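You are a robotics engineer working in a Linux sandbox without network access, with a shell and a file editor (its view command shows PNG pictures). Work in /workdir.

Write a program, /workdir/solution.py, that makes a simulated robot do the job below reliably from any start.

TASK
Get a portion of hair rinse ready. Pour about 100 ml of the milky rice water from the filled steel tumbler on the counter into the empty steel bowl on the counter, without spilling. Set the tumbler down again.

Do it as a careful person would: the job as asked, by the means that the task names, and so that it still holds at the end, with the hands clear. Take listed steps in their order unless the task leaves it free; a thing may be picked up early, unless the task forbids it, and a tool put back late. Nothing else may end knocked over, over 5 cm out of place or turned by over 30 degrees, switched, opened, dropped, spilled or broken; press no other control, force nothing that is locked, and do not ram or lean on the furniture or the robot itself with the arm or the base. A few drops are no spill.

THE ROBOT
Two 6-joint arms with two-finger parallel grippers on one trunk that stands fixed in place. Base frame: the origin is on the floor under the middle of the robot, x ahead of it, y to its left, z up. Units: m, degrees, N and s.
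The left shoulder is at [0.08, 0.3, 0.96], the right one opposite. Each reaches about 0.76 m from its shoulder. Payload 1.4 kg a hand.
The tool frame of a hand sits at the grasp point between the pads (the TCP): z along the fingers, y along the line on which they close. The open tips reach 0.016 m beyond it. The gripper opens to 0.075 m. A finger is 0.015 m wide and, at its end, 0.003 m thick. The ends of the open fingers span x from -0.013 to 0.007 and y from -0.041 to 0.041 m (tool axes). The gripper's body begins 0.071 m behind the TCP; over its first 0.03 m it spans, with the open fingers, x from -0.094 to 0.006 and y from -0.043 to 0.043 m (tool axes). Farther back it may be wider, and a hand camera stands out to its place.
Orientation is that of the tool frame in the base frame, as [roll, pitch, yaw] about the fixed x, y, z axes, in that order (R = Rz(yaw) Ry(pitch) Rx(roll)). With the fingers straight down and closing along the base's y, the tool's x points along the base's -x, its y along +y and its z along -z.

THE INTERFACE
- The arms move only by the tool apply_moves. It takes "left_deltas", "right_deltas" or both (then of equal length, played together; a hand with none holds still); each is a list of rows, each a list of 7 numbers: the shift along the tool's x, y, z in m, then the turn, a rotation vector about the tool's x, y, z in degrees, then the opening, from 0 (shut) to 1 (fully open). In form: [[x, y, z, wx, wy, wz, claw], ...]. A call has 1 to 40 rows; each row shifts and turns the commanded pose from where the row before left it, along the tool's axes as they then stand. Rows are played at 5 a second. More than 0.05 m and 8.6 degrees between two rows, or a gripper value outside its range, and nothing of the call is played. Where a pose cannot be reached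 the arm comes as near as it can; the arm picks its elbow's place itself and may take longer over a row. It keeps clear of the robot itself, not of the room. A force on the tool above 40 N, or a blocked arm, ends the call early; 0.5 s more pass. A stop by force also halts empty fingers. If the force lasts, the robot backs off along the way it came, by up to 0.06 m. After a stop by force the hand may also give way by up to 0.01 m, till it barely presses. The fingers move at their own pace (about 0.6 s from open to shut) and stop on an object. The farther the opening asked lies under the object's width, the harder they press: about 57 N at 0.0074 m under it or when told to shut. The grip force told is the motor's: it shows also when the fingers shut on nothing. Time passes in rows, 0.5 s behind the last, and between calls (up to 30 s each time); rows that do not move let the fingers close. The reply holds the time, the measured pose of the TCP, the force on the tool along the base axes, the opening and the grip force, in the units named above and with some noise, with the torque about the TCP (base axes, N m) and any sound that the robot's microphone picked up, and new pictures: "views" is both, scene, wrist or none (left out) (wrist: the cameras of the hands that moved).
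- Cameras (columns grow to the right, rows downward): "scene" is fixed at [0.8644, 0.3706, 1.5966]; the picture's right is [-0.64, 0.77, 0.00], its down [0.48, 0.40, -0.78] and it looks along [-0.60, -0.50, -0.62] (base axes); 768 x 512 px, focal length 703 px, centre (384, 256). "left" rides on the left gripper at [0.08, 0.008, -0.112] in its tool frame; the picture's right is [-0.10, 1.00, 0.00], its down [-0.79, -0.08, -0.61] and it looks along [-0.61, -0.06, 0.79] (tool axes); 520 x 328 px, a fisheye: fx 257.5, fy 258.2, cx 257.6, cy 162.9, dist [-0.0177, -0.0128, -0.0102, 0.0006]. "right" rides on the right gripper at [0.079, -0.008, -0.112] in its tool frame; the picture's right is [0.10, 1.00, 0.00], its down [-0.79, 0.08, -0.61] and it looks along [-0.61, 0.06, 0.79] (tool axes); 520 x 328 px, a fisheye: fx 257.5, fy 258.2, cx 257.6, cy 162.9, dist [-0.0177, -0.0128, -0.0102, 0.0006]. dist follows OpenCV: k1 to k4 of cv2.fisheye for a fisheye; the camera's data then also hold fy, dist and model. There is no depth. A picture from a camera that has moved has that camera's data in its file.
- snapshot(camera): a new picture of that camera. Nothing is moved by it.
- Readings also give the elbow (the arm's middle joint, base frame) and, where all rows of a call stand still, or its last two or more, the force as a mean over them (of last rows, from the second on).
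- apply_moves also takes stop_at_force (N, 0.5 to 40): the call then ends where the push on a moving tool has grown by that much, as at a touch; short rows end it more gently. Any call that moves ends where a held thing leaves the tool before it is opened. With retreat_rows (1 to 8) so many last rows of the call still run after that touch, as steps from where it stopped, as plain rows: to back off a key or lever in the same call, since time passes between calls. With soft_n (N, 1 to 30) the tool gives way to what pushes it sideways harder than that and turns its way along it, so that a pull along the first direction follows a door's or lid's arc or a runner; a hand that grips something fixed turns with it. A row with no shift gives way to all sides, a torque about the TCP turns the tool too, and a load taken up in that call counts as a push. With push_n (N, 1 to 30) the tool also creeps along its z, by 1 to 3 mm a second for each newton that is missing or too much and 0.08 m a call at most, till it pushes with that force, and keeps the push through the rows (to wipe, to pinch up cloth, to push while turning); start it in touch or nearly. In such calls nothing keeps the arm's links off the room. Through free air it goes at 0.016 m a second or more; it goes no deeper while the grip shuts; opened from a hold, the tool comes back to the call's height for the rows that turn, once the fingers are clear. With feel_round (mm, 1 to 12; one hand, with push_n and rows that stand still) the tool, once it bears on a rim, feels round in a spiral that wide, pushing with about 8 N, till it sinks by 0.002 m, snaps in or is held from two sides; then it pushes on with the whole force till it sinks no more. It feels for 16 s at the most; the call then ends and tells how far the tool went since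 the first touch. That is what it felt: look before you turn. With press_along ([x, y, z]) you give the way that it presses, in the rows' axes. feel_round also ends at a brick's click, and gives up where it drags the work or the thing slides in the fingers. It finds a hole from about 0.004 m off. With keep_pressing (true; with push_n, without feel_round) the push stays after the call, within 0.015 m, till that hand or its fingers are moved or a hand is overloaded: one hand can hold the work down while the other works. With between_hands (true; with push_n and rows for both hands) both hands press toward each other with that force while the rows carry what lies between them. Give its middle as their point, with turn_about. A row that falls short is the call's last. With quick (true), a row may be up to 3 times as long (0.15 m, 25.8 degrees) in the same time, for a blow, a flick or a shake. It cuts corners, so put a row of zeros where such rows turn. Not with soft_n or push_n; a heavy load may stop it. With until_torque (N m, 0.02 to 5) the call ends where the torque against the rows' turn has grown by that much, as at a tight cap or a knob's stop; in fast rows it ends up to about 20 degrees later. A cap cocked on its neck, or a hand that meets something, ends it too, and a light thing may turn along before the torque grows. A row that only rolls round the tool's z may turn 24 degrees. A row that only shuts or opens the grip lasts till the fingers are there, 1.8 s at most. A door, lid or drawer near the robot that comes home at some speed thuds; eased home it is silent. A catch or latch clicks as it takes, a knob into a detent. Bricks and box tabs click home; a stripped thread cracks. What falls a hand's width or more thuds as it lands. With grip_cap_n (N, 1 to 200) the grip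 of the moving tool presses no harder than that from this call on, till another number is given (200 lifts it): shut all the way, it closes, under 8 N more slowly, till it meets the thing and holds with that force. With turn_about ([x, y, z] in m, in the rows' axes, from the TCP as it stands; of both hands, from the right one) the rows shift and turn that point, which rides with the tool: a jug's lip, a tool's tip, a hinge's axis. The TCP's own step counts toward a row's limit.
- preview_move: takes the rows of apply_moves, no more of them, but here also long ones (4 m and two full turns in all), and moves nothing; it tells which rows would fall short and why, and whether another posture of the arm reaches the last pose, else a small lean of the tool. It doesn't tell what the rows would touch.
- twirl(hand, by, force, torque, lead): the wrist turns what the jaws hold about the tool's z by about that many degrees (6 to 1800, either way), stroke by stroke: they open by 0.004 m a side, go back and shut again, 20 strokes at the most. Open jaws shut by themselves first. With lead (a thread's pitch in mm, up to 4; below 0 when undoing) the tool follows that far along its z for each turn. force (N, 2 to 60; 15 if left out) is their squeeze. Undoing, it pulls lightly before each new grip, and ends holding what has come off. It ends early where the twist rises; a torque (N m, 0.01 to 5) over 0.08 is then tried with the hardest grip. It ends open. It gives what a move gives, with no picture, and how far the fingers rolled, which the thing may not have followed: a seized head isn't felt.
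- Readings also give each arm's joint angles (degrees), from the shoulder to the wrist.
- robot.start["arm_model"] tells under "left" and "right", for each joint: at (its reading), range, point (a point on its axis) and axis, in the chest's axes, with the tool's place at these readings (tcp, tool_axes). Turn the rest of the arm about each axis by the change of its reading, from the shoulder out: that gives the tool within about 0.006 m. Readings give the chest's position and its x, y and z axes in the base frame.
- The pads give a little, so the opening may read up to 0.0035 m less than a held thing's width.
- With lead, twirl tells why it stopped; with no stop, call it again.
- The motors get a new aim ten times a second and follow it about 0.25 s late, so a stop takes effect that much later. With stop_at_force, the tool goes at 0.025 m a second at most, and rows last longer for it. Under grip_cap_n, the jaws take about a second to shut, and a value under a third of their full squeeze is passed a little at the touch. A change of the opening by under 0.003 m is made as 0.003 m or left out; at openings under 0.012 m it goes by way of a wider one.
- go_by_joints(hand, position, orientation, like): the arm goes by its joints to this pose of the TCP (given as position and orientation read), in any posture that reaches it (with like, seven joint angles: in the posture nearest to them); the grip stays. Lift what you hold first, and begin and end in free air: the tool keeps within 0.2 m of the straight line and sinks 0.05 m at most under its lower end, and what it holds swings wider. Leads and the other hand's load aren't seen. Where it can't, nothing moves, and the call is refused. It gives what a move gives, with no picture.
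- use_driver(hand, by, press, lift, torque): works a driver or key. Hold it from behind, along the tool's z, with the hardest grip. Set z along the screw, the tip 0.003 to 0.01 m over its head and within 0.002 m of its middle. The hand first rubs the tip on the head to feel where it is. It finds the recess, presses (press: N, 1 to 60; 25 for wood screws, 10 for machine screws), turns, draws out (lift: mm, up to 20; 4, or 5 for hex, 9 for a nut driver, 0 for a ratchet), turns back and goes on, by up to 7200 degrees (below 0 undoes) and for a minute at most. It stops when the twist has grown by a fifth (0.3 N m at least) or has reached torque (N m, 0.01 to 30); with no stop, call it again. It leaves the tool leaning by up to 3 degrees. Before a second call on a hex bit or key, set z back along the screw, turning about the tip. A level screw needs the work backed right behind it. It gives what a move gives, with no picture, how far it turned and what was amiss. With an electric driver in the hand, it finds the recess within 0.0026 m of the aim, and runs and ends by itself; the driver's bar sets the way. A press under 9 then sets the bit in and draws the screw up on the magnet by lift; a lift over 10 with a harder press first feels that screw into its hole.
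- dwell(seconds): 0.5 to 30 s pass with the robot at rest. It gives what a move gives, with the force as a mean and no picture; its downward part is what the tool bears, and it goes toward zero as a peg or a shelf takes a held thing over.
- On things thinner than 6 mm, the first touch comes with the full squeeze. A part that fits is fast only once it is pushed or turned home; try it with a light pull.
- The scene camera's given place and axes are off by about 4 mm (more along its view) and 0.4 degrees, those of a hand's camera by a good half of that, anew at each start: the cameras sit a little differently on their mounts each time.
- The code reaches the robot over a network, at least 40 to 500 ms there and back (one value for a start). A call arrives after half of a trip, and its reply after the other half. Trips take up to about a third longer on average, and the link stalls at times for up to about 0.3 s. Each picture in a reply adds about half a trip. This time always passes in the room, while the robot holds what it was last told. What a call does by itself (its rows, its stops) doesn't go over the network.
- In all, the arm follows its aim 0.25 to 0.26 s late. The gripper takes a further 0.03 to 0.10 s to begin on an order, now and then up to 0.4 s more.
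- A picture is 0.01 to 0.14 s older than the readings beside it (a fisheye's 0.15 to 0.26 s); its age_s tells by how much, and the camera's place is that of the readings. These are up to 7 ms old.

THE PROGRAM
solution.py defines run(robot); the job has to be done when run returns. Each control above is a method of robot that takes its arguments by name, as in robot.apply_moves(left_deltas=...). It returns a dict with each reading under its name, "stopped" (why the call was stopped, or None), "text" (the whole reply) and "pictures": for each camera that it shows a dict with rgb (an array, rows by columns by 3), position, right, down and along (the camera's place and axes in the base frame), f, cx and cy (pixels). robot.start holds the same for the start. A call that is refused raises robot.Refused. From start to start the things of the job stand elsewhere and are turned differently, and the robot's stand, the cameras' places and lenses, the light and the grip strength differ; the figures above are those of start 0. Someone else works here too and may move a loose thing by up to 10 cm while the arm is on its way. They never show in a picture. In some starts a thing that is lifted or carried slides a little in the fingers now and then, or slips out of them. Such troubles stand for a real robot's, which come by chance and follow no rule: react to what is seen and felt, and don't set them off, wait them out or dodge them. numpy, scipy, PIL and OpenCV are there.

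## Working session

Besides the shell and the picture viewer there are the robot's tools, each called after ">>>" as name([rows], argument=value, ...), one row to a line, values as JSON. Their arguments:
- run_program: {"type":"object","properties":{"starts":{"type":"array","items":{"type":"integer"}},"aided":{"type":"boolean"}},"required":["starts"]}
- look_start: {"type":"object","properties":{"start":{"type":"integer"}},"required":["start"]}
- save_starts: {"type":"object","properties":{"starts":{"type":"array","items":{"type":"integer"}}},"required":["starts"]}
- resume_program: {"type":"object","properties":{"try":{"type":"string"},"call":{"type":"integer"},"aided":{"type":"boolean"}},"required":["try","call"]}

Start 0 reads:
time_s: 0.0
left_position: [0.3079, 0.3025, 0.885]
left_orientation: [179.5, 0.6, -179.9]
left_force: [-1.1, 0.2, -0.2]
left_moment: [-0.01, 0.0, 0.0]
left_width: 0.0751
left_grip_force: 0.0
left_joint angles: [-0.2, 7.8, 0.0, 118.3, 53.3, 90.4, -0.1]
left_elbow: [0.116, 0.3, 1.2219]
right_position: [0.3064, -0.3022, 0.8847]
right_orientation: [-179.7, 0.3, 179.9]
right_force: [0.0, -0.4, -0.9]
right_moment: [0.0, 0.01, 0.02]
right_width: 0.0751
right_grip_force: 0.0
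right_joint angles: [-0.3, 7.8, 0.0, 118.4, 53.5, 90.3, -0.2]
right_elbow: [0.1158, -0.3001, 1.2219]
chest position: [-0.0, -0.0, 0.9601]
chest axes: [[1.0, 0.0, 0.0], [0.0, 1.0, 0.0], [0.0, 0.0, 1.0]]
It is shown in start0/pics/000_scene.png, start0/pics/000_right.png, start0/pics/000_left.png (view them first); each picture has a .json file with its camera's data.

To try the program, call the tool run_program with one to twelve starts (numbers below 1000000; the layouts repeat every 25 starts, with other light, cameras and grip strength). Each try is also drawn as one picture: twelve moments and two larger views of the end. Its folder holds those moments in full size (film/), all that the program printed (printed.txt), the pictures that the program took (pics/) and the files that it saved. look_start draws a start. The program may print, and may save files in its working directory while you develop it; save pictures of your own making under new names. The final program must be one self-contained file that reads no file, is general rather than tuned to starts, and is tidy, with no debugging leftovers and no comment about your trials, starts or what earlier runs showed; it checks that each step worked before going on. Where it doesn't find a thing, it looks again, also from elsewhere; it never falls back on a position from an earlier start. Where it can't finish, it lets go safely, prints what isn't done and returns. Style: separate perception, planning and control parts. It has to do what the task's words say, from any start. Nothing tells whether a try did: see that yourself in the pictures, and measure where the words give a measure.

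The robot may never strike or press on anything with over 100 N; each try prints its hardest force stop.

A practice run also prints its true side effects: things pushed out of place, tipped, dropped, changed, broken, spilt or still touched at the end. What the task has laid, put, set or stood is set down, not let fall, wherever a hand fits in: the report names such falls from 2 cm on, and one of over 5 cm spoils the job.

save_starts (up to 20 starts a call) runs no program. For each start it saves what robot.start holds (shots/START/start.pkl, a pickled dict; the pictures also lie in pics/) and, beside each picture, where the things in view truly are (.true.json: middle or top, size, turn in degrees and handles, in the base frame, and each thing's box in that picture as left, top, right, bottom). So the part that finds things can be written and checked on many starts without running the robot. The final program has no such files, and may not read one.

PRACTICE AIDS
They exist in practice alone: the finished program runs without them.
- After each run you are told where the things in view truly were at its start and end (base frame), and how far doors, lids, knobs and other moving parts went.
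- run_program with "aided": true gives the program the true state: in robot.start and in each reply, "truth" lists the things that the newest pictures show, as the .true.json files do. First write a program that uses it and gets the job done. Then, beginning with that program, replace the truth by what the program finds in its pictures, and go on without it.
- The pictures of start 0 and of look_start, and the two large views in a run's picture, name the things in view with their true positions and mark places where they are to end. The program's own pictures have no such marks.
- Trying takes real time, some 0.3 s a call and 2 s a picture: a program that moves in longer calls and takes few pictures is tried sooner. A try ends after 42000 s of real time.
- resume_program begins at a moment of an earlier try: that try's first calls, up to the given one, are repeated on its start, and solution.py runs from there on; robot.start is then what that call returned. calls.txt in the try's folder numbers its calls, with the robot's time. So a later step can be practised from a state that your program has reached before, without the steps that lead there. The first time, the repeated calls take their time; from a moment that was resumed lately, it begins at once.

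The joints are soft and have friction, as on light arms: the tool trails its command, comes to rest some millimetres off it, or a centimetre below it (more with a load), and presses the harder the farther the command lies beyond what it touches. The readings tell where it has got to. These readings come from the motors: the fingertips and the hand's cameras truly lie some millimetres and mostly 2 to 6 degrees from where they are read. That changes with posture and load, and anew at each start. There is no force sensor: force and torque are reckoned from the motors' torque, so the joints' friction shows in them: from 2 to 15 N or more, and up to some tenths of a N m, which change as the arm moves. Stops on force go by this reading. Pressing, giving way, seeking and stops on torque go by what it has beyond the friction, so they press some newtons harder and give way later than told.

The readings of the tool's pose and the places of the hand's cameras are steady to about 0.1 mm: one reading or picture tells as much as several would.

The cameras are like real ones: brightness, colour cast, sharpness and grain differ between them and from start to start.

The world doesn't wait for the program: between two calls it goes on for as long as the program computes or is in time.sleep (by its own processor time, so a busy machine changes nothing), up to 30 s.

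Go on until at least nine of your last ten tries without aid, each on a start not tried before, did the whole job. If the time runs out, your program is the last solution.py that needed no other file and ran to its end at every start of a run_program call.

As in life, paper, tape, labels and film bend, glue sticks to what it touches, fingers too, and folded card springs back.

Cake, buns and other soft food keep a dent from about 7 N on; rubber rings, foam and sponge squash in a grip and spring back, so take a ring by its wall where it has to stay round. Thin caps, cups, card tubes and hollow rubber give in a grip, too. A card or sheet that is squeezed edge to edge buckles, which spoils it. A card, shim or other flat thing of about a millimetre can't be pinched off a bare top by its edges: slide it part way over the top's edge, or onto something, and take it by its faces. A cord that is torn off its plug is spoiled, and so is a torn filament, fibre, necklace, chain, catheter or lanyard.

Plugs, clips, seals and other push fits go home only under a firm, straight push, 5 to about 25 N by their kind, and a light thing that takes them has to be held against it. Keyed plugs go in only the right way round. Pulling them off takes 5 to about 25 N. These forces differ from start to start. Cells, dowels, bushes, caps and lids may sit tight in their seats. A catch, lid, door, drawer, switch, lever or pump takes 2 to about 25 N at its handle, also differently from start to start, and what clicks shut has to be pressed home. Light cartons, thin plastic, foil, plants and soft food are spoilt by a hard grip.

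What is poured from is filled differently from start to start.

```bash
cd /workdir; ls -laR . | head -50; cat start0/pics/*.json; nproc; python3 -V; pip list 2>/dev/null
```

```text
.:
total 16
drwxr-xr-x  4 agent agent 4096 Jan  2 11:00 .
drwxr-xr-x 22 root  root  4096 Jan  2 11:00 ..
drwxr-xr-x  2 agent agent 4096 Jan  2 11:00 pics
drwxr-xr-x  3 agent agent 4096 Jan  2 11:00 start0

./pics:
total 8
drwxr-xr-x 2 agent agent 4096 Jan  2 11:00 .
drwxr-xr-x 4 agent agent 4096 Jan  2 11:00 ..

./start0:
total 12
drwxr-xr-x 3 agent agent 4096 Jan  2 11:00 .
drwxr-xr-x 4 agent agent 4096 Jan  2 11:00 ..
drwxr-xr-x 2 agent agent 4096 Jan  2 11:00 pics

./start0/pics:
total 1016
drwxr-xr-x 2 agent agent   4096 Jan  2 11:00 .
drwxr-xr-x 3 agent agent   4096 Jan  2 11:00 ..
-rw-r--r-- 1 agent agent    276 Jan  1  1970 000_left.json
-rw-r--r-- 1 agent agent 217620 Jan  1  1970 000_left.png
-rw-r--r-- 1 agent agent    277 Jan  1  1970 000_right.json
-rw-r--r-- 1 agent agent 219824 Jan  1  1970 000_right.png
-rw-r--r-- 1 agent agent    198 Jan  1  1970 000_scene.json
-rw-r--r-- 1 agent agent 576116 Jan  1  1970 000_scene.png
{"position": [0.227, 0.3093, 0.9955], "right": [0.0962, 0.9953, 0.0069], "down": [0.7803, -0.0797, 0.6203], "along": [0.6179, -0.0544, -0.7844], "f": 257.5, "cx": 257.6, "cy": 162.9, "fy": 258.2, "dist": [-0.0177, -0.0128, -0.0102, 0.0006], "model": "fisheye", "age_s": 0.229}{"position": [0.2269, -0.3092, 0.9952], "right": [-0.0954, 0.9954, -0.0068], "down": [0.784, 0.0794, 0.6156], "along": [0.6133, 0.0534, -0.7881], "f": 257.5, "cx": 257.6, "cy": 162.9, "fy": 258.2, "dist": [-0.0177, -0.0128, -0.0102, 0.0006], "model": "fisheye", "age_s": 0.153}{"position": [0.8644, 0.3706, 1.5966], "right": [-0.6371, 0.7708, 0.0], "down": [0.4796, 0.3964, -0.7829], "along":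 [-0.6034, -0.4988, -0.6222], "f": 703.4, "cx": 384.0, "cy": 256.0, "age_s": 0.021}2
Python 3.13.15
```

View /workdir/start0/pics/000_scene.png

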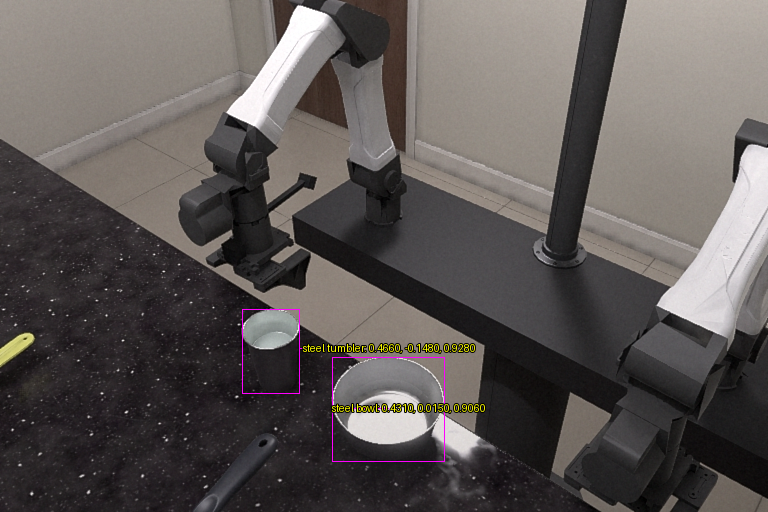

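View /workdir/start0/pics/000_right.png

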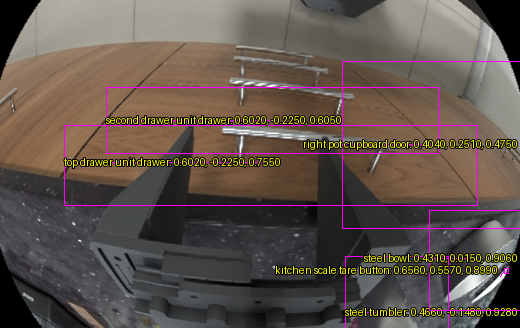

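View /workdir/start0/pics/000_left.png

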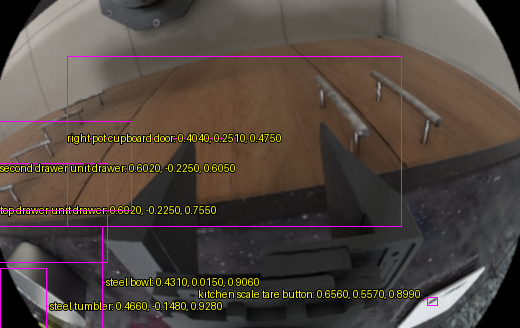

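>>> save_starts(starts=[0,1,2,3,4,5,6,7,8,9,10,11,12,13,14,15,16,17,18,19])

```text
shots/0: start.pkl, pics/000_scene.true.json, pics/000_right.true.json, pics/000_left.true.json
shots/1: start.pkl, pics/000_scene.true.json, pics/000_right.true.json, pics/000_left.true.json
shots/2: start.pkl, pics/000_scene.true.json, pics/000_right.true.json, pics/000_left.true.json
shots/3: start.pkl, pics/000_scene.true.json, pics/000_right.true.json, pics/000_left.true.json
shots/4: start.pkl, pics/000_scene.true.json, pics/000_right.true.json, pics/000_left.true.json
shots/5: start.pkl, pics/000_scene.true.json, pics/000_right.true.json, pics/000_left.true.json
shots/6: start.pkl, pics/000_scene.true.json, pics/000_right.true.json, pics/000_left.true.json
shots/7: start.pkl, pics/000_scene.true.json, pics/000_right.true.json, pics/000_left.true.json
shots/8: start.pkl, pics/000_scene.true.json, pics/000_right.true.json, pics/000_left.true.json
shots/9: start.pkl, pics/000_scene.true.json, pics/000_right.true.json, pics/000_left.true.json
shots/10: start.pkl, pics/000_scene.true.json, pics/000_right.true.json, pics/000_left.true.json
shots/11: start.pkl, pics/000_scene.true.json, pics/000_right.true.json, pics/000_left.true.json
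shots/12: start.pkl, pics/000_scene.true.json, pics/000_right.true.json, pics/000_left.true.json
shots/13: start.pkl, pics/000_scene.true.json, pics/000_right.true.json, pics/000_left.true.json
shots/14: start.pkl, pics/000_scene.true.json, pics/000_right.true.json, pics/000_left.true.json
shots/15: start.pkl, pics/000_scene.true.json, pics/000_right.true.json, pics/000_left.true.json
shots/16: start.pkl, pics/000_scene.true.json, pics/000_right.true.json, pics/000_left.true.json
shots/17: start.pkl, pics/000_scene.true.json, pics/000_right.true.json, pics/000_left.true.json
shots/18: start.pkl, pics/000_scene.true.json, pics/000_right.true.json, pics/000_left.true.json
shots/19: start.pkl, pics/000_scene.true.json, pics/000_right.true.json, pics/000_left.true.json
```

```bash
cd /workdir; ls shots/0 shots/0/pics; cat shots/0/pics/*.true.json; python3 -c "
import pickle,pprint
d=pickle.load(open('shots/0/start.pkl','rb'))
p=d.pop('pictures')
pprint.pprint(d,width=200)
for k,v in p.items():
    print(k,{a:(b if a!='rgb' else b.shape) for a,b in v.items()})
"; python3 -c "import cv2,scipy,numpy;print(cv2.__version__,scipy.__version__,numpy.__version__)"; python3 -c "import matplotlib"; python3 -c "import mujoco"; free -g
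```

```text
shots/0:
pics
start.pkl

shots/0/pics:
000_left.json
000_left.png
000_left.true.json
000_right.json
000_right.png
000_right.true.json
000_scene.json
000_scene.png
000_scene.true.json
{"time_s": 0.0, "things": [{"name": "steel tumbler", "centre": [0.466, -0.148, 0.928], "size": [0.069, 0.067, 0.095], "yaw": 159.0, "tilt": 0, "foot_top_z": [0.88, 0.975], "box": [0, 268, 46, 339]}, {"name": "steel bowl", "centre": [0.431, 0.015, 0.906], "size": [0.132, 0.132, 0.053], "yaw": 110.0, "tilt": 0, "foot_top_z": [0.88, 0.933], "box": [-7, 226, 102, 337]}, {"name": "top drawer unit drawer", "centre": [0.602, -0.225, 0.755], "handles": [[0.357, -0.225, 0.773]], "moves": "slides", "axis": [-1.0, 0.0, 0.0], "now": 0.0, "shut_open": [0.0, 0.475], "box": [-16, 163, 107, 262]}, {"name": "second drawer unit drawer", "centre": [0.602, -0.225, 0.605], "handles": [[0.357, -0.225, 0.623]], "moves": "slides", "axis": [-1.0, 0.0, 0.0], "now": 0.0, "shut_open": [0.0, 0.475], "box": [-11, 121, 131, 210]}, {"name": "right pot cupboard door", "centre": [0.404, 0.251, 0.475], "handles": [[0.357, 0.404, 0.726]], "moves": "turns", "axis": [0.0, 0.0, 1.0], "pivot": [0.395, 0.052, 0.474], "now": 0.0, "shut_open": [0.0, 94.0], "box": [67, 56, 401, 226]}, {"name": "kitchen scale tare button", "centre": [0.656, 0.557, 0.899], "handles": [[0.656, 0.557, 0.901]], "moves": "slides", "axis": [0.0, 0.0, -1.0], "now": -0.0, "shut_open": [0.0, 0.002], "box": [427, 297, 437, 305]}]}{"time_s": 0.0, "things": [{"name": "steel tumbler", "centre": [0.466, -0.148, 0.928], "size": [0.069, 0.067, 0.095], "yaw": 159.0, "tilt": 0, "foot_top_z": [0.88, 0.975], "box": [345, 256, 448, 367]}, {"name": "steel bowl", "centre": [0.431, 0.015, 0.906], "size": [0.132, 0.132, 0.053], "yaw": 110.0, "tilt": 0, "foot_top_z":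 [0.88, 0.933], "box": [429, 210, 521, 310]}, {"name": "top drawer unit drawer", "centre": [0.602, -0.225, 0.755], "handles": [[0.357, -0.225, 0.773]], "moves": "slides", "axis": [-1.0, 0.0, 0.0], "now": 0.0, "shut_open": [0.0, 0.475], "box": [64, 125, 477, 205]}, {"name": "second drawer unit drawer", "centre": [0.602, -0.225, 0.605], "handles": [[0.357, -0.225, 0.623]], "moves": "slides", "axis": [-1.0, 0.0, 0.0], "now": 0.0, "shut_open": [0.0, 0.475], "box": [106, 87, 438, 153]}, {"name": "right pot cupboard door", "centre": [0.404, 0.251, 0.475], "handles": [[0.357, 0.404, 0.726]], "moves": "turns", "axis": [0.0, 0.0, 1.0], "pivot": [0.395, 0.052, 0.474], "now": 0.0, "shut_open": [0.0, 94.0], "box": [342, 61, 529, 228]}, {"name": "kitchen scale tare button", "centre": [0.656, 0.557, 0.899], "handles": [[0.656, 0.557, 0.901]], "moves": "slides", "axis": [0.0, 0.0, -1.0], "now": -0.0, "shut_open": [0.0, 0.002], "box": [504, 268, 508, 273]}]}{"time_s": 0.0, "things": [{"name": "steel tumbler", "centre": [0.466, -0.148, 0.928], "size": [0.069, 0.067, 0.095], "yaw": 159.0, "tilt": 0, "foot_top_z": [0.88, 0.975], "box": [242, 309, 299, 393]}, {"name": "steel bowl", "centre": [0.431, 0.015, 0.906], "size": [0.132, 0.132, 0.053], "yaw": 110.0, "tilt": 0, "foot_top_z": [0.88, 0.933], "box": [332, 357, 444, 461]}, {"name": "top drawer unit drawer", "centre": [0.602, -0.225, 0.755], "handles": [[0.357, -0.225, 0.773]], "moves": "slides", "axis": [-1.0, 0.0, 0.0], "now": 0.0, "shut_open": [0.0, 0.475]}, {"name": "second drawer unit drawer", "centre": [0.602, -0.225, 0.605], "handles": [[0.357, -0.225, 0.623]], "moves": "slides", "axis": [-1.0, 0.0, 0.0], "now": 0.0, "shut_open": [0.0, 0.475]}, {"name": "right pot cupboard door", "centre": [0.404, 0.251, 0.475], "handles": [[0.357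, 0.404, 0.726]], "moves": "turns", "axis": [0.0, 0.0, 1.0], "pivot": [0.395, 0.052, 0.474], "now": 0.0, "shut_open": [0.0, 94.0]}, {"name": "kitchen scale tare button", "centre": [0.656, 0.557, 0.899], "handles": [[0.656, 0.557, 0.901]], "moves": "slides", "axis": [0.0, 0.0, -1.0], "now": -0.0, "shut_open": [0.0, 0.002]}]}{'arm_model': {'left': {'at': [-0.25, 7.83, 0.0, 118.26, 53.29, 90.45, -0.12],
                        'axis': [[0.0, 0.0, -1.0], [-0.0043, 1.0, 0.0], [0.0, 0.0, 0.0], [-0.0043, 1.0, 0.0], [-0.0043, 1.0, 0.0], [0.9999, 0.0043, 0.0107], [-0.0107, -0.0079, 0.9999]],
                        'point': [[0.06, 0.3, -0.0409],
                                  [0.08, 0.3001, 0.0],
                                  [0.08, 0.3001, 0.0],
                                  [0.116, 0.3002, 0.2615],
                                  [0.3493, 0.3012, 0.1657],
                                  [0.3896, 0.3014, 0.0921],
                                  [0.3505, 0.3015, 0.0564]],
                        'range': [[-148.0, 173.0], [-88.0, 118.0], [0.0, 0.0], [2.0, 175.0], [-88.0, 88.0], [2.0, 178.0], [-118.0, 118.0]],
                        'slides': [False, False, False, False, False, False, False],
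                        'tcp': [0.3079, 0.3025, -0.0751],
                        'tool_axes': [[-0.9999, -0.0022, -0.0107], [-0.0023, 1.0, 0.0079], [0.0107, 0.0079, -0.9999]]},
               'right': {'at': [-0.29, 7.85, 0.0, 118.38, 53.49, 90.25, -0.24],
                         'axis': [[0.0, 0.0, 1.0], [0.0051, 1.0, 0.0], [0.0, 0.0, 0.0], [0.0051, 1.0, 0.0], [0.0051, 1.0, 0.0], [-1.0, 0.0051, -0.005], [0.005, -0.0045, -1.0]],
                         'point': [[0.06, -0.3, -0.0409],
                                   [0.08, -0.3001, 0.0],
                                   [0.08, -0.3001, 0.0],
                                   [0.116, -0.3003, 0.2615],
                                   [0.3491, -0.3014, 0.1651],
                                   [0.389, -0.3017, 0.0913],
                                   [0.3497, -0.3016, 0.0558]],
                         'range': [[-148.0, 173.0], [-88.0, 118.0], [0.0, 0.0], [2.0, 175.0], [-88.0, 88.0], [2.0, 178.0], [-118.0, 118.0]],
                         'slides': [False, False, False, False, False, False, False],
                         'tcp': [0.3063, -0.3022, -0.0754],
                         'tool_axes': [[-1.0, 0.0009, -0.005], [0.001, 1.0, -0.0045], [0.005, -0.0045, -1.0]]}},
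 'chest axes': [[1.0, 0.0, 0.0], [0.0, 1.0, 0.0], [0.0, 0.0, 1.0]],
 'chest position': [-0.0, -0.0, 0.9601],
 'left_elbow': [0.116, 0.3, 1.2219],
 'left_force': [-1.1, 0.2, -0.2],
 'left_grip_force': 0.0,
 'left_joint angles': [-0.2, 7.8, 0.0, 118.3, 53.3, 90.4, -0.1],
 'left_moment': [-0.01, 0.0, 0.0],
 'left_orientation': [179.5, 0.6, -179.9],
 'left_position': [0.3079, 0.3025, 0.885],
 'left_width': 0.0751,
 'right_elbow': [0.1158, -0.3001, 1.2219],
 'right_force': [0.0, -0.4, -0.9],
 'right_grip_force': 0.0,
 'right_joint angles': [-0.3, 7.8, 0.0, 118.4, 53.5, 90.3, -0.2],
 'right_moment': [0.0, 0.01, 0.02],
 'right_orientation': [-179.7, 0.3, 179.9],
 'right_position': [0.3064, -0.3022, 0.8847],
 'right_width': 0.0751,
 'stopped': None,
 'text': 'time_s: 0.0\n'
         'left_position: [0.3079, 0.3025, 0.885]\n'
         'left_orientation: [179.5, 0.6, -179.9]\n'
         'left_force: [-1.1, 0.2, -0.2]\n'
         'left_moment: [-0.01, 0.0, 0.0]\n'
         'left_width: 0.0751\n'
         'left_grip_force: 0.0\n'
         'left_joint angles: [-0.2, 7.8, 0.0, 118.3, 53.3, 90.4, -0.1]\n'
         'left_elbow: [0.116, 0.3, 1.2219]\n'
         'right_position: [0.3064, -0.3022, 0.8847]\n'
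         'right_orientation: [-179.7, 0.3, 179.9]\n'
         'right_force: [0.0, -0.4, -0.9]\n'
         'right_moment: [0.0, 0.01, 0.02]\n'
         'right_width: 0.0751\n'
         'right_grip_force: 0.0\n'
         'right_joint angles: [-0.3, 7.8, 0.0, 118.4, 53.5, 90.3, -0.2]\n'
         'right_elbow: [0.1158, -0.3001, 1.2219]\n'
         'chest position: [-0.0, -0.0, 0.9601]\n'
         'chest axes: [[1.0, 0.0, 0.0], [0.0, 1.0, 0.0], [0.0, 0.0, 1.0]]',
 'time_s': 0.0}
scene {'position': array([0.8644, 0.3706, 1.5966]), 'right': array([-0.6371,  0.7708,  0.    ]), 'down': array([ 0.4796,  0.3964, -0.7829]), 'along': array([-0.6034, -0.4988, -0.6222]), 'f': 703.4, 'cx': 384.0, 'cy': 256.0, 'age_s': 0.021, 'rgb': (512, 768, 3)}
right {'position': array([ 0.2269, -0.3092,  0.9952]), 'right': array([-0.0954,  0.9954, -0.0068]), 'down': array([0.784 , 0.0794, 0.6156]), 'along': array([ 0.6133,  0.0534, -0.7881]), 'f': 257.5, 'cx': 257.6, 'cy': 162.9, 'fy': 258.2, 'dist': array([-0.0177, -0.0128, -0.0102,  0.0006]), 'model': 'fisheye', 'age_s': 0.153, 'rgb': (328, 520, 3)}
left {'position': array([0.227 , 0.3093, 0.9955]), 'right': array([0.0962, 0.9953, 0.0069]), 'down': array([ 0.7803, -0.0797,  0.6203]), 'along': array([ 0.6179, -0.0544, -0.7844]), 'f': 257.5, 'cx': 257.6, 'cy': 162.9, 'fy': 258.2, 'dist': array([-0.0177, -0.0128, -0.0102,  0.0006]), 'model': 'fisheye', 'age_s': 0.229, 'rgb': (328, 520, 3)}
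4.12.0 1.16.1 2.3.5
               total        used        free      shared  buff/cache   available
Mem:               3           0           3           0           0           3
Swap:              0           0           0Traceback (most recent call last):
  File "<string>", line 1, in <module>
    import matplotlib
ModuleNotFoundError: No module named 'matplotlib'
```

>>> save_starts(starts=[20,21,22,23,24,25,26,27,28,29,30,31,32,33,34,35,36,37,38,39])

```text
shots/20: start.pkl, pics/000_scene.true.json, pics/000_right.true.json, pics/000_left.true.json
shots/21: start.pkl, pics/000_scene.true.json, pics/000_right.true.json, pics/000_left.true.json
shots/22: start.pkl, pics/000_scene.true.json, pics/000_right.true.json, pics/000_left.true.json
shots/23: start.pkl, pics/000_scene.true.json, pics/000_right.true.json, pics/000_left.true.json
shots/24: start.pkl, pics/000_scene.true.json, pics/000_right.true.json, pics/000_left.true.json
shots/25: start.pkl, pics/000_scene.true.json, pics/000_right.true.json, pics/000_left.true.json
shots/26: start.pkl, pics/000_scene.true.json, pics/000_right.true.json, pics/000_left.true.json
shots/27: start.pkl, pics/000_scene.true.json, pics/000_right.true.json, pics/000_left.true.json
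shots/28: start.pkl, pics/000_scene.true.json, pics/000_right.true.json, pics/000_left.true.json
shots/29: start.pkl, pics/000_scene.true.json, pics/000_right.true.json, pics/000_left.true.json
shots/30: start.pkl, pics/000_scene.true.json, pics/000_right.true.json, pics/000_left.true.json
shots/31: start.pkl, pics/000_scene.true.json, pics/000_right.true.json, pics/000_left.true.json
shots/32: start.pkl, pics/000_scene.true.json, pics/000_right.true.json, pics/000_left.true.json
shots/33: start.pkl, pics/000_scene.true.json, pics/000_right.true.json, pics/000_left.true.json
shots/34: start.pkl, pics/000_scene.true.json, pics/000_right.true.json, pics/000_left.true.json
shots/35: start.pkl, pics/000_scene.true.json, pics/000_right.true.json, pics/000_left.true.json
shots/36: start.pkl, pics/000_scene.true.json, pics/000_right.true.json, pics/000_left.true.json
shots/37: start.pkl, pics/000_scene.true.json, pics/000_right.true.json, pics/000_left.true.json
shots/38: start.pkl, pics/000_scene.true.json, pics/000_right.true.json, pics/000_left.true.json
shots/39: start.pkl, pics/000_scene.true.json, pics/000_right.true.json, pics/000_left.true.json
```

```bash
cd /workdir; mkdir -p dev; cat > dev/table.py <<'E'
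import pickle,json,numpy as np
for s in range(40):
    d=pickle.load(open(f'shots/{s}/start.pkl','rb'))
    t=json.load(open(f'shots/{s}/pics/000_scene.true.json'))['things']
    c=d['pictures']['scene']
    print(s,'chest',d['chest position'],'L',d['left_position'],'cam',c['position'],c['along'],c['f'], c['rgb'].shape)
    for x in t:
        if 'size' in x: print('    ',x['name'],x['centre'],x['size'],x['foot_top_z'],x.get('box'))
E
python3 dev/table.py
python3 -c "
from PIL import Image
for k in range(0,40,10):
    W=Image.new('RGB',(512*4,342*3))
    for i in range(12):
        s=k+i
        if s<40 and i<10:
            W.paste(Image.open(f'shots/{s}/pics/000_scene.png').resize((512,342)),(512*(i%4),342*(i//4)))
    W.save(f'dev/sheet{k}.png')
"
```

```text
0 chest [-0.0, -0.0, 0.9601] L [0.3079, 0.3025, 0.885] cam [0.8644 0.3706 1.5966] [-0.6034 -0.4988 -0.6222] 703.4 (512, 768, 3)
     steel tumbler [0.466, -0.148, 0.928] [0.069, 0.067, 0.095] [0.88, 0.975] [242, 309, 299, 393]
     steel bowl [0.431, 0.015, 0.906] [0.132, 0.132, 0.053] [0.88, 0.933] [332, 357, 444, 461]
1 chest [0.0003, -0.0, 0.9599] L [0.3029, 0.3001, 0.8934] cam [0.9659 0.3764 1.4986] [-0.7735 -0.2962 -0.5603] 703.4 (512, 768, 3)
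     steel tumbler [0.439, 0.068, 0.928] [0.069, 0.067, 0.095] [0.88, 0.975] [262, 325, 326, 421]
     steel bowl [0.454, 0.221, 0.906] [0.132, 0.132, 0.053] [0.88, 0.933] [354, 374, 482, 491]
2 chest [-0.0001, -0.0001, 0.9599] L [0.3977, 0.3008, 0.8866] cam [ 0.8217 -0.5267  1.6469] [-0.3886  0.6023 -0.6973] 630.1 (512, 768, 3)
     steel tumbler [0.617, -0.159, 0.928] [0.069, 0.067, 0.095] [0.88, 0.975] [375, 382, 434, 463]
     steel bowl [0.597, 0.171, 0.906] [0.132, 0.132, 0.053] [0.88, 0.933] [458, 237, 543, 312]
3 chest [0.0001, 0.0, 0.9599] L [0.2991, 0.2462, 0.8843] cam [ 0.6517 -0.9201  1.8202] [-0.2827  0.7288 -0.6236] 703.4 (512, 768, 3)
     steel tumbler [0.424, -0.187, 0.928] [0.069, 0.067, 0.095] [0.88, 0.975] [401, 355, 446, 421]
     steel bowl [0.418, 0.097, 0.906] [0.132, 0.132, 0.053] [0.88, 0.933] [432, 261, 503, 321]
     teaspoon [0.68, -0.525, 0.887] [0.14, 0.029, 0.014] [0.88, 0.894] None
     strainer [0.703, -0.422, 0.9] [0.218, 0.082, 0.04] [0.88, 0.92] None
4 chest [-0.0, -0.0, 0.96] L [0.3974, 0.3028, 0.8864] cam [ 0.1895 -0.4627  1.7012] [ 0.271   0.5546 -0.7868] 512.7 (512, 768, 3)
     steel tumbler [0.523, -0.151, 0.928] [0.069, 0.067, 0.095] [0.88, 0.975] [460, 301, 504, 355]
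     steel bowl [0.527, 0.176, 0.906] [0.132, 0.132, 0.053] [0.88, 0.933] [359, 183, 426, 242]
     strainer [0.803, -0.422, 0.9] [0.218, 0.082, 0.04] [0.88, 0.92] [675, 362, 765, 448]
5 chest [0.0001, -0.0001, 0.9598] L [0.2995, 0.2444, 0.8845] cam [ 0.8447 -0.4957  1.5343] [-0.5566  0.5501 -0.6226] 682.6 (512, 768, 3)
     steel tumbler [0.444, -0.19, 0.928] [0.069, 0.067, 0.095] [0.88, 0.975] [286, 342, 352, 438]
     steel bowl [0.564, -0.008, 0.906] [0.132, 0.132, 0.053] [0.88, 0.933] [447, 324, 564, 429]
6 chest [0.0001, -0.0, 0.96] L [0.3968, 0.2998, 0.8857] cam [-0.0802  0.6018  1.9028] [ 0.4446 -0.4862 -0.7523] 703.4 (512, 768, 3)
     steel tumbler [0.594, -0.1, 0.928] [0.069, 0.067, 0.095] [0.88, 0.975] [360, 173, 398, 230]
     steel bowl [0.604, 0.122, 0.906] [0.132, 0.132, 0.053] [0.88, 0.933] [253, 237, 329, 299]
7 chest [-0.0001, -0.0001, 0.96] L [0.3931, 0.3005, 0.8886] cam [0.157  0.4484 1.6905] [ 0.328  -0.5012 -0.8008] 586.3 (512, 768, 3)
     steel tumbler [0.518, -0.184, 0.928] [0.069, 0.067, 0.095] [0.88, 0.975] [389, 154, 431, 215]
     steel bowl [0.571, 0.171, 0.906] [0.132, 0.132, 0.053] [0.88, 0.933] [211, 277, 302, 349]
8 chest [-0.0001, -0.0001, 0.9599] L [0.3966, 0.2995, 0.8853] cam [ 0.2237 -0.8139  1.8859] [ 0.2141  0.6444 -0.7341] 703.4 (512, 768, 3)
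     steel tumbler [0.575, -0.099, 0.928] [0.069, 0.067, 0.095] [0.88, 0.975] [421, 263, 463, 323]
     steel bowl [0.595, 0.049, 0.906] [0.132, 0.132, 0.053] [0.88, 0.933] [386, 210, 457, 273]
9 chest [-0.0001, 0.0002, 0.96] L [0.2913, 0.3776, 0.8844] cam [0.7811 0.4789 1.6336] [-0.5229 -0.5118 -0.6817] 703.4 (512, 768, 3)
     steel tumbler [0.473, -0.17, 0.928] [0.069, 0.067, 0.095] [0.88, 0.975] [170, 256, 227, 334]
     steel bowl [0.395, 0.213, 0.906] [0.132, 0.132, 0.053] [0.88, 0.933] [393, 380, 511, 494]
10 chest [0.0, 0.0001, 0.96] L [0.3978, 0.3, 0.8861] cam [0.9203 0.3646 1.6231] [-0.5807 -0.4318 -0.6902] 703.4 (512, 768, 3)
     steel tumbler [0.523, -0.184, 0.928] [0.069, 0.067, 0.095] [0.88, 0.975] [201, 245, 258, 326]
     steel bowl [0.527, 0.147, 0.906] [0.132, 0.132, 0.053] [0.88, 0.933] [379, 367, 500, 483]
     kitchen scale [0.79, 0.415, 0.889] [0.17, 0.22, 0.018] [0.88, 0.898] None
11 chest [0.0002, -0.0001, 0.9601] L [0.3975, 0.3011, 0.886] cam [0.234  0.422  1.7397] [ 0.282  -0.4668 -0.8382] 544.7 (512, 768, 3)
     steel tumbler [0.586, -0.221, 0.928] [0.069, 0.067, 0.095] [0.88, 0.975] [382, 141, 420, 196]
     steel bowl [0.585, 0.18, 0.906] [0.132, 0.132, 0.053] [0.88, 0.933] [234, 291, 318, 371]
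12 chest [0.0, -0.0, 0.9603] L [0.3998, 0.2998, 0.8852] cam [0.2252 0.4789 1.6961] [ 0.2607 -0.5189 -0.8141] 591.2 (512, 768, 3)
     steel tumbler [0.512, -0.157, 0.928] [0.069, 0.067, 0.095] [0.88, 0.975] [382, 155, 425, 217]
     steel bowl [0.614, 0.146, 0.906] [0.132, 0.132, 0.053] [0.88, 0.933] [211, 261, 301, 344]
13 chest [0.0, -0.0001, 0.9599] L [0.2363, 0.4622, 1.0337] cam [0.7265 0.7151 1.535 ] [-0.5749 -0.5811 -0.5761] 703.4 (512, 768, 3)
     steel tumbler [0.361, 0.131, 0.928] [0.069, 0.067, 0.095] [0.88, 0.975] [240, 297, 298, 382]
     steel bowl [0.401, 0.296, 0.906] [0.132, 0.132, 0.053] [0.88, 0.933] [271, 384, 393, 498]
14 chest [-0.0, -0.0, 0.96] L [0.3083, 0.2974, 0.8857] cam [0.8854 0.4873 1.6822] [-0.4083 -0.5463 -0.7313] 703.4 (512, 768, 3)
     steel tumbler [0.492, -0.116, 0.928] [0.069, 0.067, 0.095] [0.88, 0.975] [325, 202, 375, 276]
     steel bowl [0.68, 0.133, 0.906] [0.132, 0.132, 0.053] [0.88, 0.933] [283, 382, 399, 496]
15 chest [0.0, 0.0001, 0.9599] L [0.3968, 0.3005, 0.8843] cam [ 0.202  -0.5188  1.6501] [ 0.3369  0.5935 -0.7309] 491.5 (512, 768, 3)
     steel tumbler [0.586, -0.188, 0.928] [0.069, 0.067, 0.095] [0.88, 0.975] [460, 303, 503, 348]
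     steel bowl [0.594, 0.193, 0.906] [0.132, 0.132, 0.053] [0.88, 0.933] [345, 188, 406, 241]
16 chest [-0.0001, -0.0001, 0.96] L [0.299, 0.2461, 0.8838] cam [-0.041  -0.5944  1.9415] [ 0.3314  0.5331 -0.7785] 703.4 (512, 768, 3)
     steel tumbler [0.484, -0.02, 0.928] [0.069, 0.067, 0.095] [0.88, 0.975] [445, 243, 486, 301]
     steel bowl [0.445, 0.149, 0.906] [0.132, 0.132, 0.053] [0.88, 0.933] [358, 196, 430, 261]
17 chest [-0.0001, 0.0001, 0.9601] L [0.3079, 0.2983, 0.8853] cam [-0.1502 -0.722   1.8064] [ 0.4802  0.5861 -0.6526] 703.4 (512, 768, 3)
     steel tumbler [0.631, -0.14, 0.928] [0.069, 0.067, 0.095] [0.88, 0.975] [493, 253, 533, 313]
     steel bowl [0.507, 0.173, 0.906] [0.132, 0.132, 0.053] [0.88, 0.933] [318, 209, 386, 266]
18 chest [0.0, 0.0003, 0.9601] L [0.3054, 0.3003, 0.8842] cam [ 0.1224 -0.9649  1.5616] [ 0.2797  0.7277 -0.6263] 479.7 (512, 768, 3)
     steel tumbler [0.555, -0.361, 0.928] [0.069, 0.067, 0.095] [0.88, 0.975] [464, 244, 502, 299]
     steel bowl [0.458, -0.027, 0.906] [0.132, 0.132, 0.053] [0.88, 0.933] [348, 182, 404, 226]
19 chest [0.0, 0.0, 0.9601] L [0.2989, 0.2456, 0.8846] cam [ 0.0305 -0.759   1.836 ] [ 0.3396  0.6207 -0.7067] 703.4 (512, 768, 3)
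     steel tumbler [0.583, -0.187, 0.928] [0.069, 0.067, 0.095] [0.88, 0.975] [491, 282, 535, 345]
     steel bowl [0.466, 0.041, 0.906] [0.132, 0.132, 0.053] [0.88, 0.933] [347, 229, 421, 293]
20 chest [0.0, -0.0, 0.9601] L [0.3053, 0.2999, 0.8847] cam [ 0.6999 -0.605   1.5141] [-0.4338  0.6916 -0.5775] 626.6 (512, 768, 3)
     steel tumbler [0.461, -0.126, 0.928] [0.069, 0.067, 0.095] [0.88, 0.975] [400, 348, 460, 437]
     steel bowl [0.451, 0.123, 0.906] [0.132, 0.132, 0.053] [0.88, 0.933] [456, 260, 547, 335]
21 chest [-0.0, 0.0002, 0.9599] L [0.2925, 0.3759, 0.8845] cam [ 0.5297 -0.64    1.5648] [-0.2189  0.8289 -0.5148] 703.4 (512, 768, 3)
     steel tumbler [0.454, 0.014, 0.928] [0.069, 0.067, 0.095] [0.88, 0.975] [435, 371, 494, 460]
     steel bowl [0.443, 0.279, 0.906] [0.132, 0.132, 0.053] [0.88, 0.933] [439, 276, 526, 346]
22 chest [-0.0, -0.0001, 0.96] L [0.3935, 0.2975, 0.8933] cam [ 0.2955 -0.6435  1.5569] [ 0.2141  0.732  -0.6468] 513.7 (512, 768, 3)
     steel tumbler [0.606, -0.095, 0.928] [0.069, 0.067, 0.095] [0.88, 0.975] [450, 269, 494, 331]
     steel bowl [0.572, 0.127, 0.906] [0.132, 0.132, 0.053] [0.88, 0.933] [376, 210, 444, 266]
23 chest [-0.0002, -0.0001, 0.9601] L [0.3963, 0.2997, 0.887] cam [ 0.5584 -0.5623  1.6539] [-0.1875  0.6547 -0.7323] 592.4 (512, 768, 3)
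     steel tumbler [0.554, -0.208, 0.928] [0.069, 0.067, 0.095] [0.88, 0.975] [433, 398, 492, 476]
     steel bowl [0.516, 0.152, 0.906] [0.132, 0.132, 0.053] [0.88, 0.933] [437, 213, 518, 284]
     kitchen scale [0.79, 0.515, 0.889] [0.17, 0.22, 0.018] [0.88, 0.898] [582, 126, 699, 192]
24 chest [-0.0, -0.0001, 0.96] L [0.3051, 0.2431, 0.8912] cam [-0.0348 -0.6462  1.7482] [ 0.4717  0.5659 -0.6763] 703.4 (512, 768, 3)
     steel tumbler [0.473, -0.349, 0.928] [0.069, 0.067, 0.095] [0.88, 0.975] [508, 383, 563, 460]
     steel bowl [0.503, 0.044, 0.906] [0.132, 0.132, 0.053] [0.88, 0.933] [328, 236, 408, 306]
     comb [0.7, -0.595, 0.882] [0.175, 0.04, 0.004] [0.88, 0.884] [723, 455, 768, 512]
     teaspoon [0.68, -0.525, 0.887] [0.14, 0.029, 0.014] [0.88, 0.894] [694, 411, 746, 480]
25 chest [-0.0001, 0.0001, 0.96] L [0.3079, 0.2982, 0.8848] cam [ 0.1029 -0.4808  1.6843] [ 0.282   0.5296 -0.8   ] 597.0 (512, 768, 3)
     steel tumbler [0.466, -0.148, 0.928] [0.069, 0.067, 0.095] [0.88, 0.975] [470, 274, 521, 336]
     steel bowl [0.431, 0.015, 0.906] [0.132, 0.132, 0.053] [0.88, 0.933] [374, 212, 459, 289]
26 chest [-0.0001, -0.0, 0.96] L [0.3026, 0.3003, 0.891] cam [0.806  0.3757 1.6651] [-0.5704 -0.3104 -0.7605] 703.4 (512, 768, 3)
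     steel tumbler [0.439, 0.068, 0.928] [0.069, 0.067, 0.095] [0.88, 0.975] [270, 313, 332, 397]
     steel bowl [0.454, 0.221, 0.906] [0.132, 0.132, 0.053] [0.88, 0.933] [351, 371, 471, 487]
27 chest [0.0001, -0.0, 0.9601] L [0.3979, 0.2973, 0.8855] cam [ 0.4646 -0.595   1.6601] [ 0.0638  0.732  -0.6783] 680.9 (512, 768, 3)
     steel tumbler [0.617, -0.159, 0.928] [0.069, 0.067, 0.095] [0.88, 0.975] [451, 403, 514, 489]
     steel bowl [0.597, 0.171, 0.906] [0.132, 0.132, 0.053] [0.88, 0.933] [383, 233, 471, 310]
28 chest [0.0001, 0.0001, 0.9599] L [0.299, 0.2447, 0.8846] cam [ 0.8991 -0.3738  1.595 ] [-0.6722  0.4023 -0.6215] 703.4 (512, 768, 3)
     steel tumbler [0.424, -0.187, 0.928] [0.069, 0.067, 0.095] [0.88, 0.975] [277, 381, 342, 475]
     steel bowl [0.418, 0.097, 0.906] [0.132, 0.132, 0.053] [0.88, 0.933] [453, 302, 558, 394]
     teaspoon [0.68, -0.525, 0.887] [0.14, 0.029, 0.014] [0.88, 0.894] None
     strainer [0.703, -0.422, 0.9] [0.218, 0.082, 0.04] [0.88, 0.92] None
29 chest [-0.0001, -0.0, 0.96] L [0.3974, 0.2969, 0.8858] cam [0.8433 0.4644 1.6069] [-0.5115 -0.5233 -0.6816] 703.4 (512, 768, 3)
     steel tumbler [0.523, -0.151, 0.928] [0.069, 0.067, 0.095] [0.88, 0.975] [199, 245, 256, 327]
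     steel bowl [0.527, 0.176, 0.906] [0.132, 0.132, 0.053] [0.88, 0.933] [341, 391, 466, 512]
     strainer [0.803, -0.422, 0.9] [0.218, 0.082, 0.04] [0.88, 0.92] [0, 249, 20, 269]
30 chest [-0.0002, 0.0001, 0.9598] L [0.2996, 0.2446, 0.8842] cam [0.7412 0.5717 1.5277] [-0.3446 -0.7504 -0.5641] 703.4 (512, 768, 3)
     steel tumbler [0.444, -0.19, 0.928] [0.069, 0.067, 0.095] [0.88, 0.975] [323, 238, 375, 315]
     steel bowl [0.564, -0.008, 0.906] [0.132, 0.132, 0.053] [0.88, 0.933] [255, 344, 371, 447]
31 chest [-0.0001, 0.0, 0.96] L [0.3972, 0.2984, 0.8856] cam [ 0.8195 -0.8665  1.8185] [-0.2809  0.7303 -0.6228] 703.4 (512, 768, 3)
     steel tumbler [0.594, -0.1, 0.928] [0.069, 0.067, 0.095] [0.88, 0.975] [401, 338, 445, 403]
     steel bowl [0.604, 0.122, 0.906] [0.132, 0.132, 0.053] [0.88, 0.933] [429, 268, 501, 330]
32 chest [-0.0001, -0.0002, 0.9601] L [0.3938, 0.3004, 0.8927] cam [0.8233 0.5687 1.547 ] [-0.4626 -0.6326 -0.6211] 703.4 (512, 768, 3)
     steel tumbler [0.518, -0.184, 0.928] [0.069, 0.067, 0.095] [0.88, 0.975] [223, 215, 276, 294]
     steel bowl [0.571, 0.171, 0.906] [0.132, 0.132, 0.053] [0.88, 0.933] [300, 391, 429, 512]
33 chest [0.0002, -0.0001, 0.9599] L [0.3969, 0.3029, 0.8855] cam [0.1775 0.6192 1.5237] [ 0.3221 -0.7044 -0.6325] 560.5 (512, 768, 3)
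     steel tumbler [0.575, -0.099, 0.928] [0.069, 0.067, 0.095] [0.88, 0.975] [326, 193, 367, 255]
     steel bowl [0.595, 0.049, 0.906] [0.132, 0.132, 0.053] [0.88, 0.933] [251, 244, 337, 292]
34 chest [-0.0, 0.0, 0.96] L [0.2918, 0.3779, 0.8848] cam [0.7931 0.3674 1.6927] [-0.5324 -0.393  -0.7498] 703.4 (512, 768, 3)
     steel tumbler [0.473, -0.17, 0.928] [0.069, 0.067, 0.095] [0.88, 0.975] [172, 264, 231, 341]
     steel bowl [0.395, 0.213, 0.906] [0.132, 0.132, 0.053] [0.88, 0.933] [422, 365, 536, 475]
35 chest [-0.0001, 0.0, 0.96] L [0.3978, 0.2993, 0.8861] cam [0.6815 0.4888 1.6817] [-0.333  -0.5682 -0.7525] 703.4 (512, 768, 3)
     steel tumbler [0.523, -0.184, 0.928] [0.069, 0.067, 0.095] [0.88, 0.975] [211, 213, 264, 289]
     steel bowl [0.527, 0.147, 0.906] [0.132, 0.132, 0.053] [0.88, 0.933] [292, 388, 410, 504]
     kitchen scale [0.79, 0.415, 0.889] [0.17, 0.22, 0.018] [0.88, 0.898] None
36 chest [-0.0002, -0.0001, 0.9601] L [0.3969, 0.2999, 0.8853] cam [0.9211 0.2077 1.7546] [-0.5062 -0.2461 -0.8265] 703.4 (512, 768, 3)
     steel tumbler [0.586, -0.221, 0.928] [0.069, 0.067, 0.095] [0.88, 0.975] [174, 258, 234, 332]
     steel bowl [0.585, 0.18, 0.906] [0.132, 0.132, 0.053] [0.88, 0.933] [430, 372, 543, 482]
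37 chest [0.0001, 0.0, 0.9599] L [0.3992, 0.2996, 0.8847] cam [0.1415 0.4794 1.6539] [ 0.3533 -0.5307 -0.7704] 602.3 (512, 768, 3)
     steel tumbler [0.512, -0.157, 0.928] [0.069, 0.067, 0.095] [0.88, 0.975] [387, 163, 431, 227]
     steel bowl [0.614, 0.146, 0.906] [0.132, 0.132, 0.053] [0.88, 0.933] [195, 253, 287, 325]
38 chest [-0.0001, 0.0, 0.9601] L [0.2358, 0.4625, 1.0339] cam [ 0.6898 -0.3552  1.6977] [-0.4625  0.571  -0.6783] 703.4 (512, 768, 3)
     steel tumbler [0.361, 0.131, 0.928] [0.069, 0.067, 0.095] [0.88, 0.975] [392, 332, 447, 411]
     steel bowl [0.401, 0.296, 0.906] [0.132, 0.132, 0.053] [0.88, 0.933] [462, 283, 556, 368]
39 chest [0.0, -0.0, 0.96] L [0.3084, 0.303, 0.8857] cam [0.4481 0.6732 1.6217] [ 0.0556 -0.7382 -0.6723] 703.4 (512, 768, 3)
     steel tumbler [0.492, -0.116, 0.928] [0.069, 0.067, 0.095] [0.88, 0.975] [368, 201, 418, 275]
     steel bowl [0.68, 0.133, 0.906] [0.132, 0.132, 0.053] [0.88, 0.933] [172, 321, 283, 422]
```

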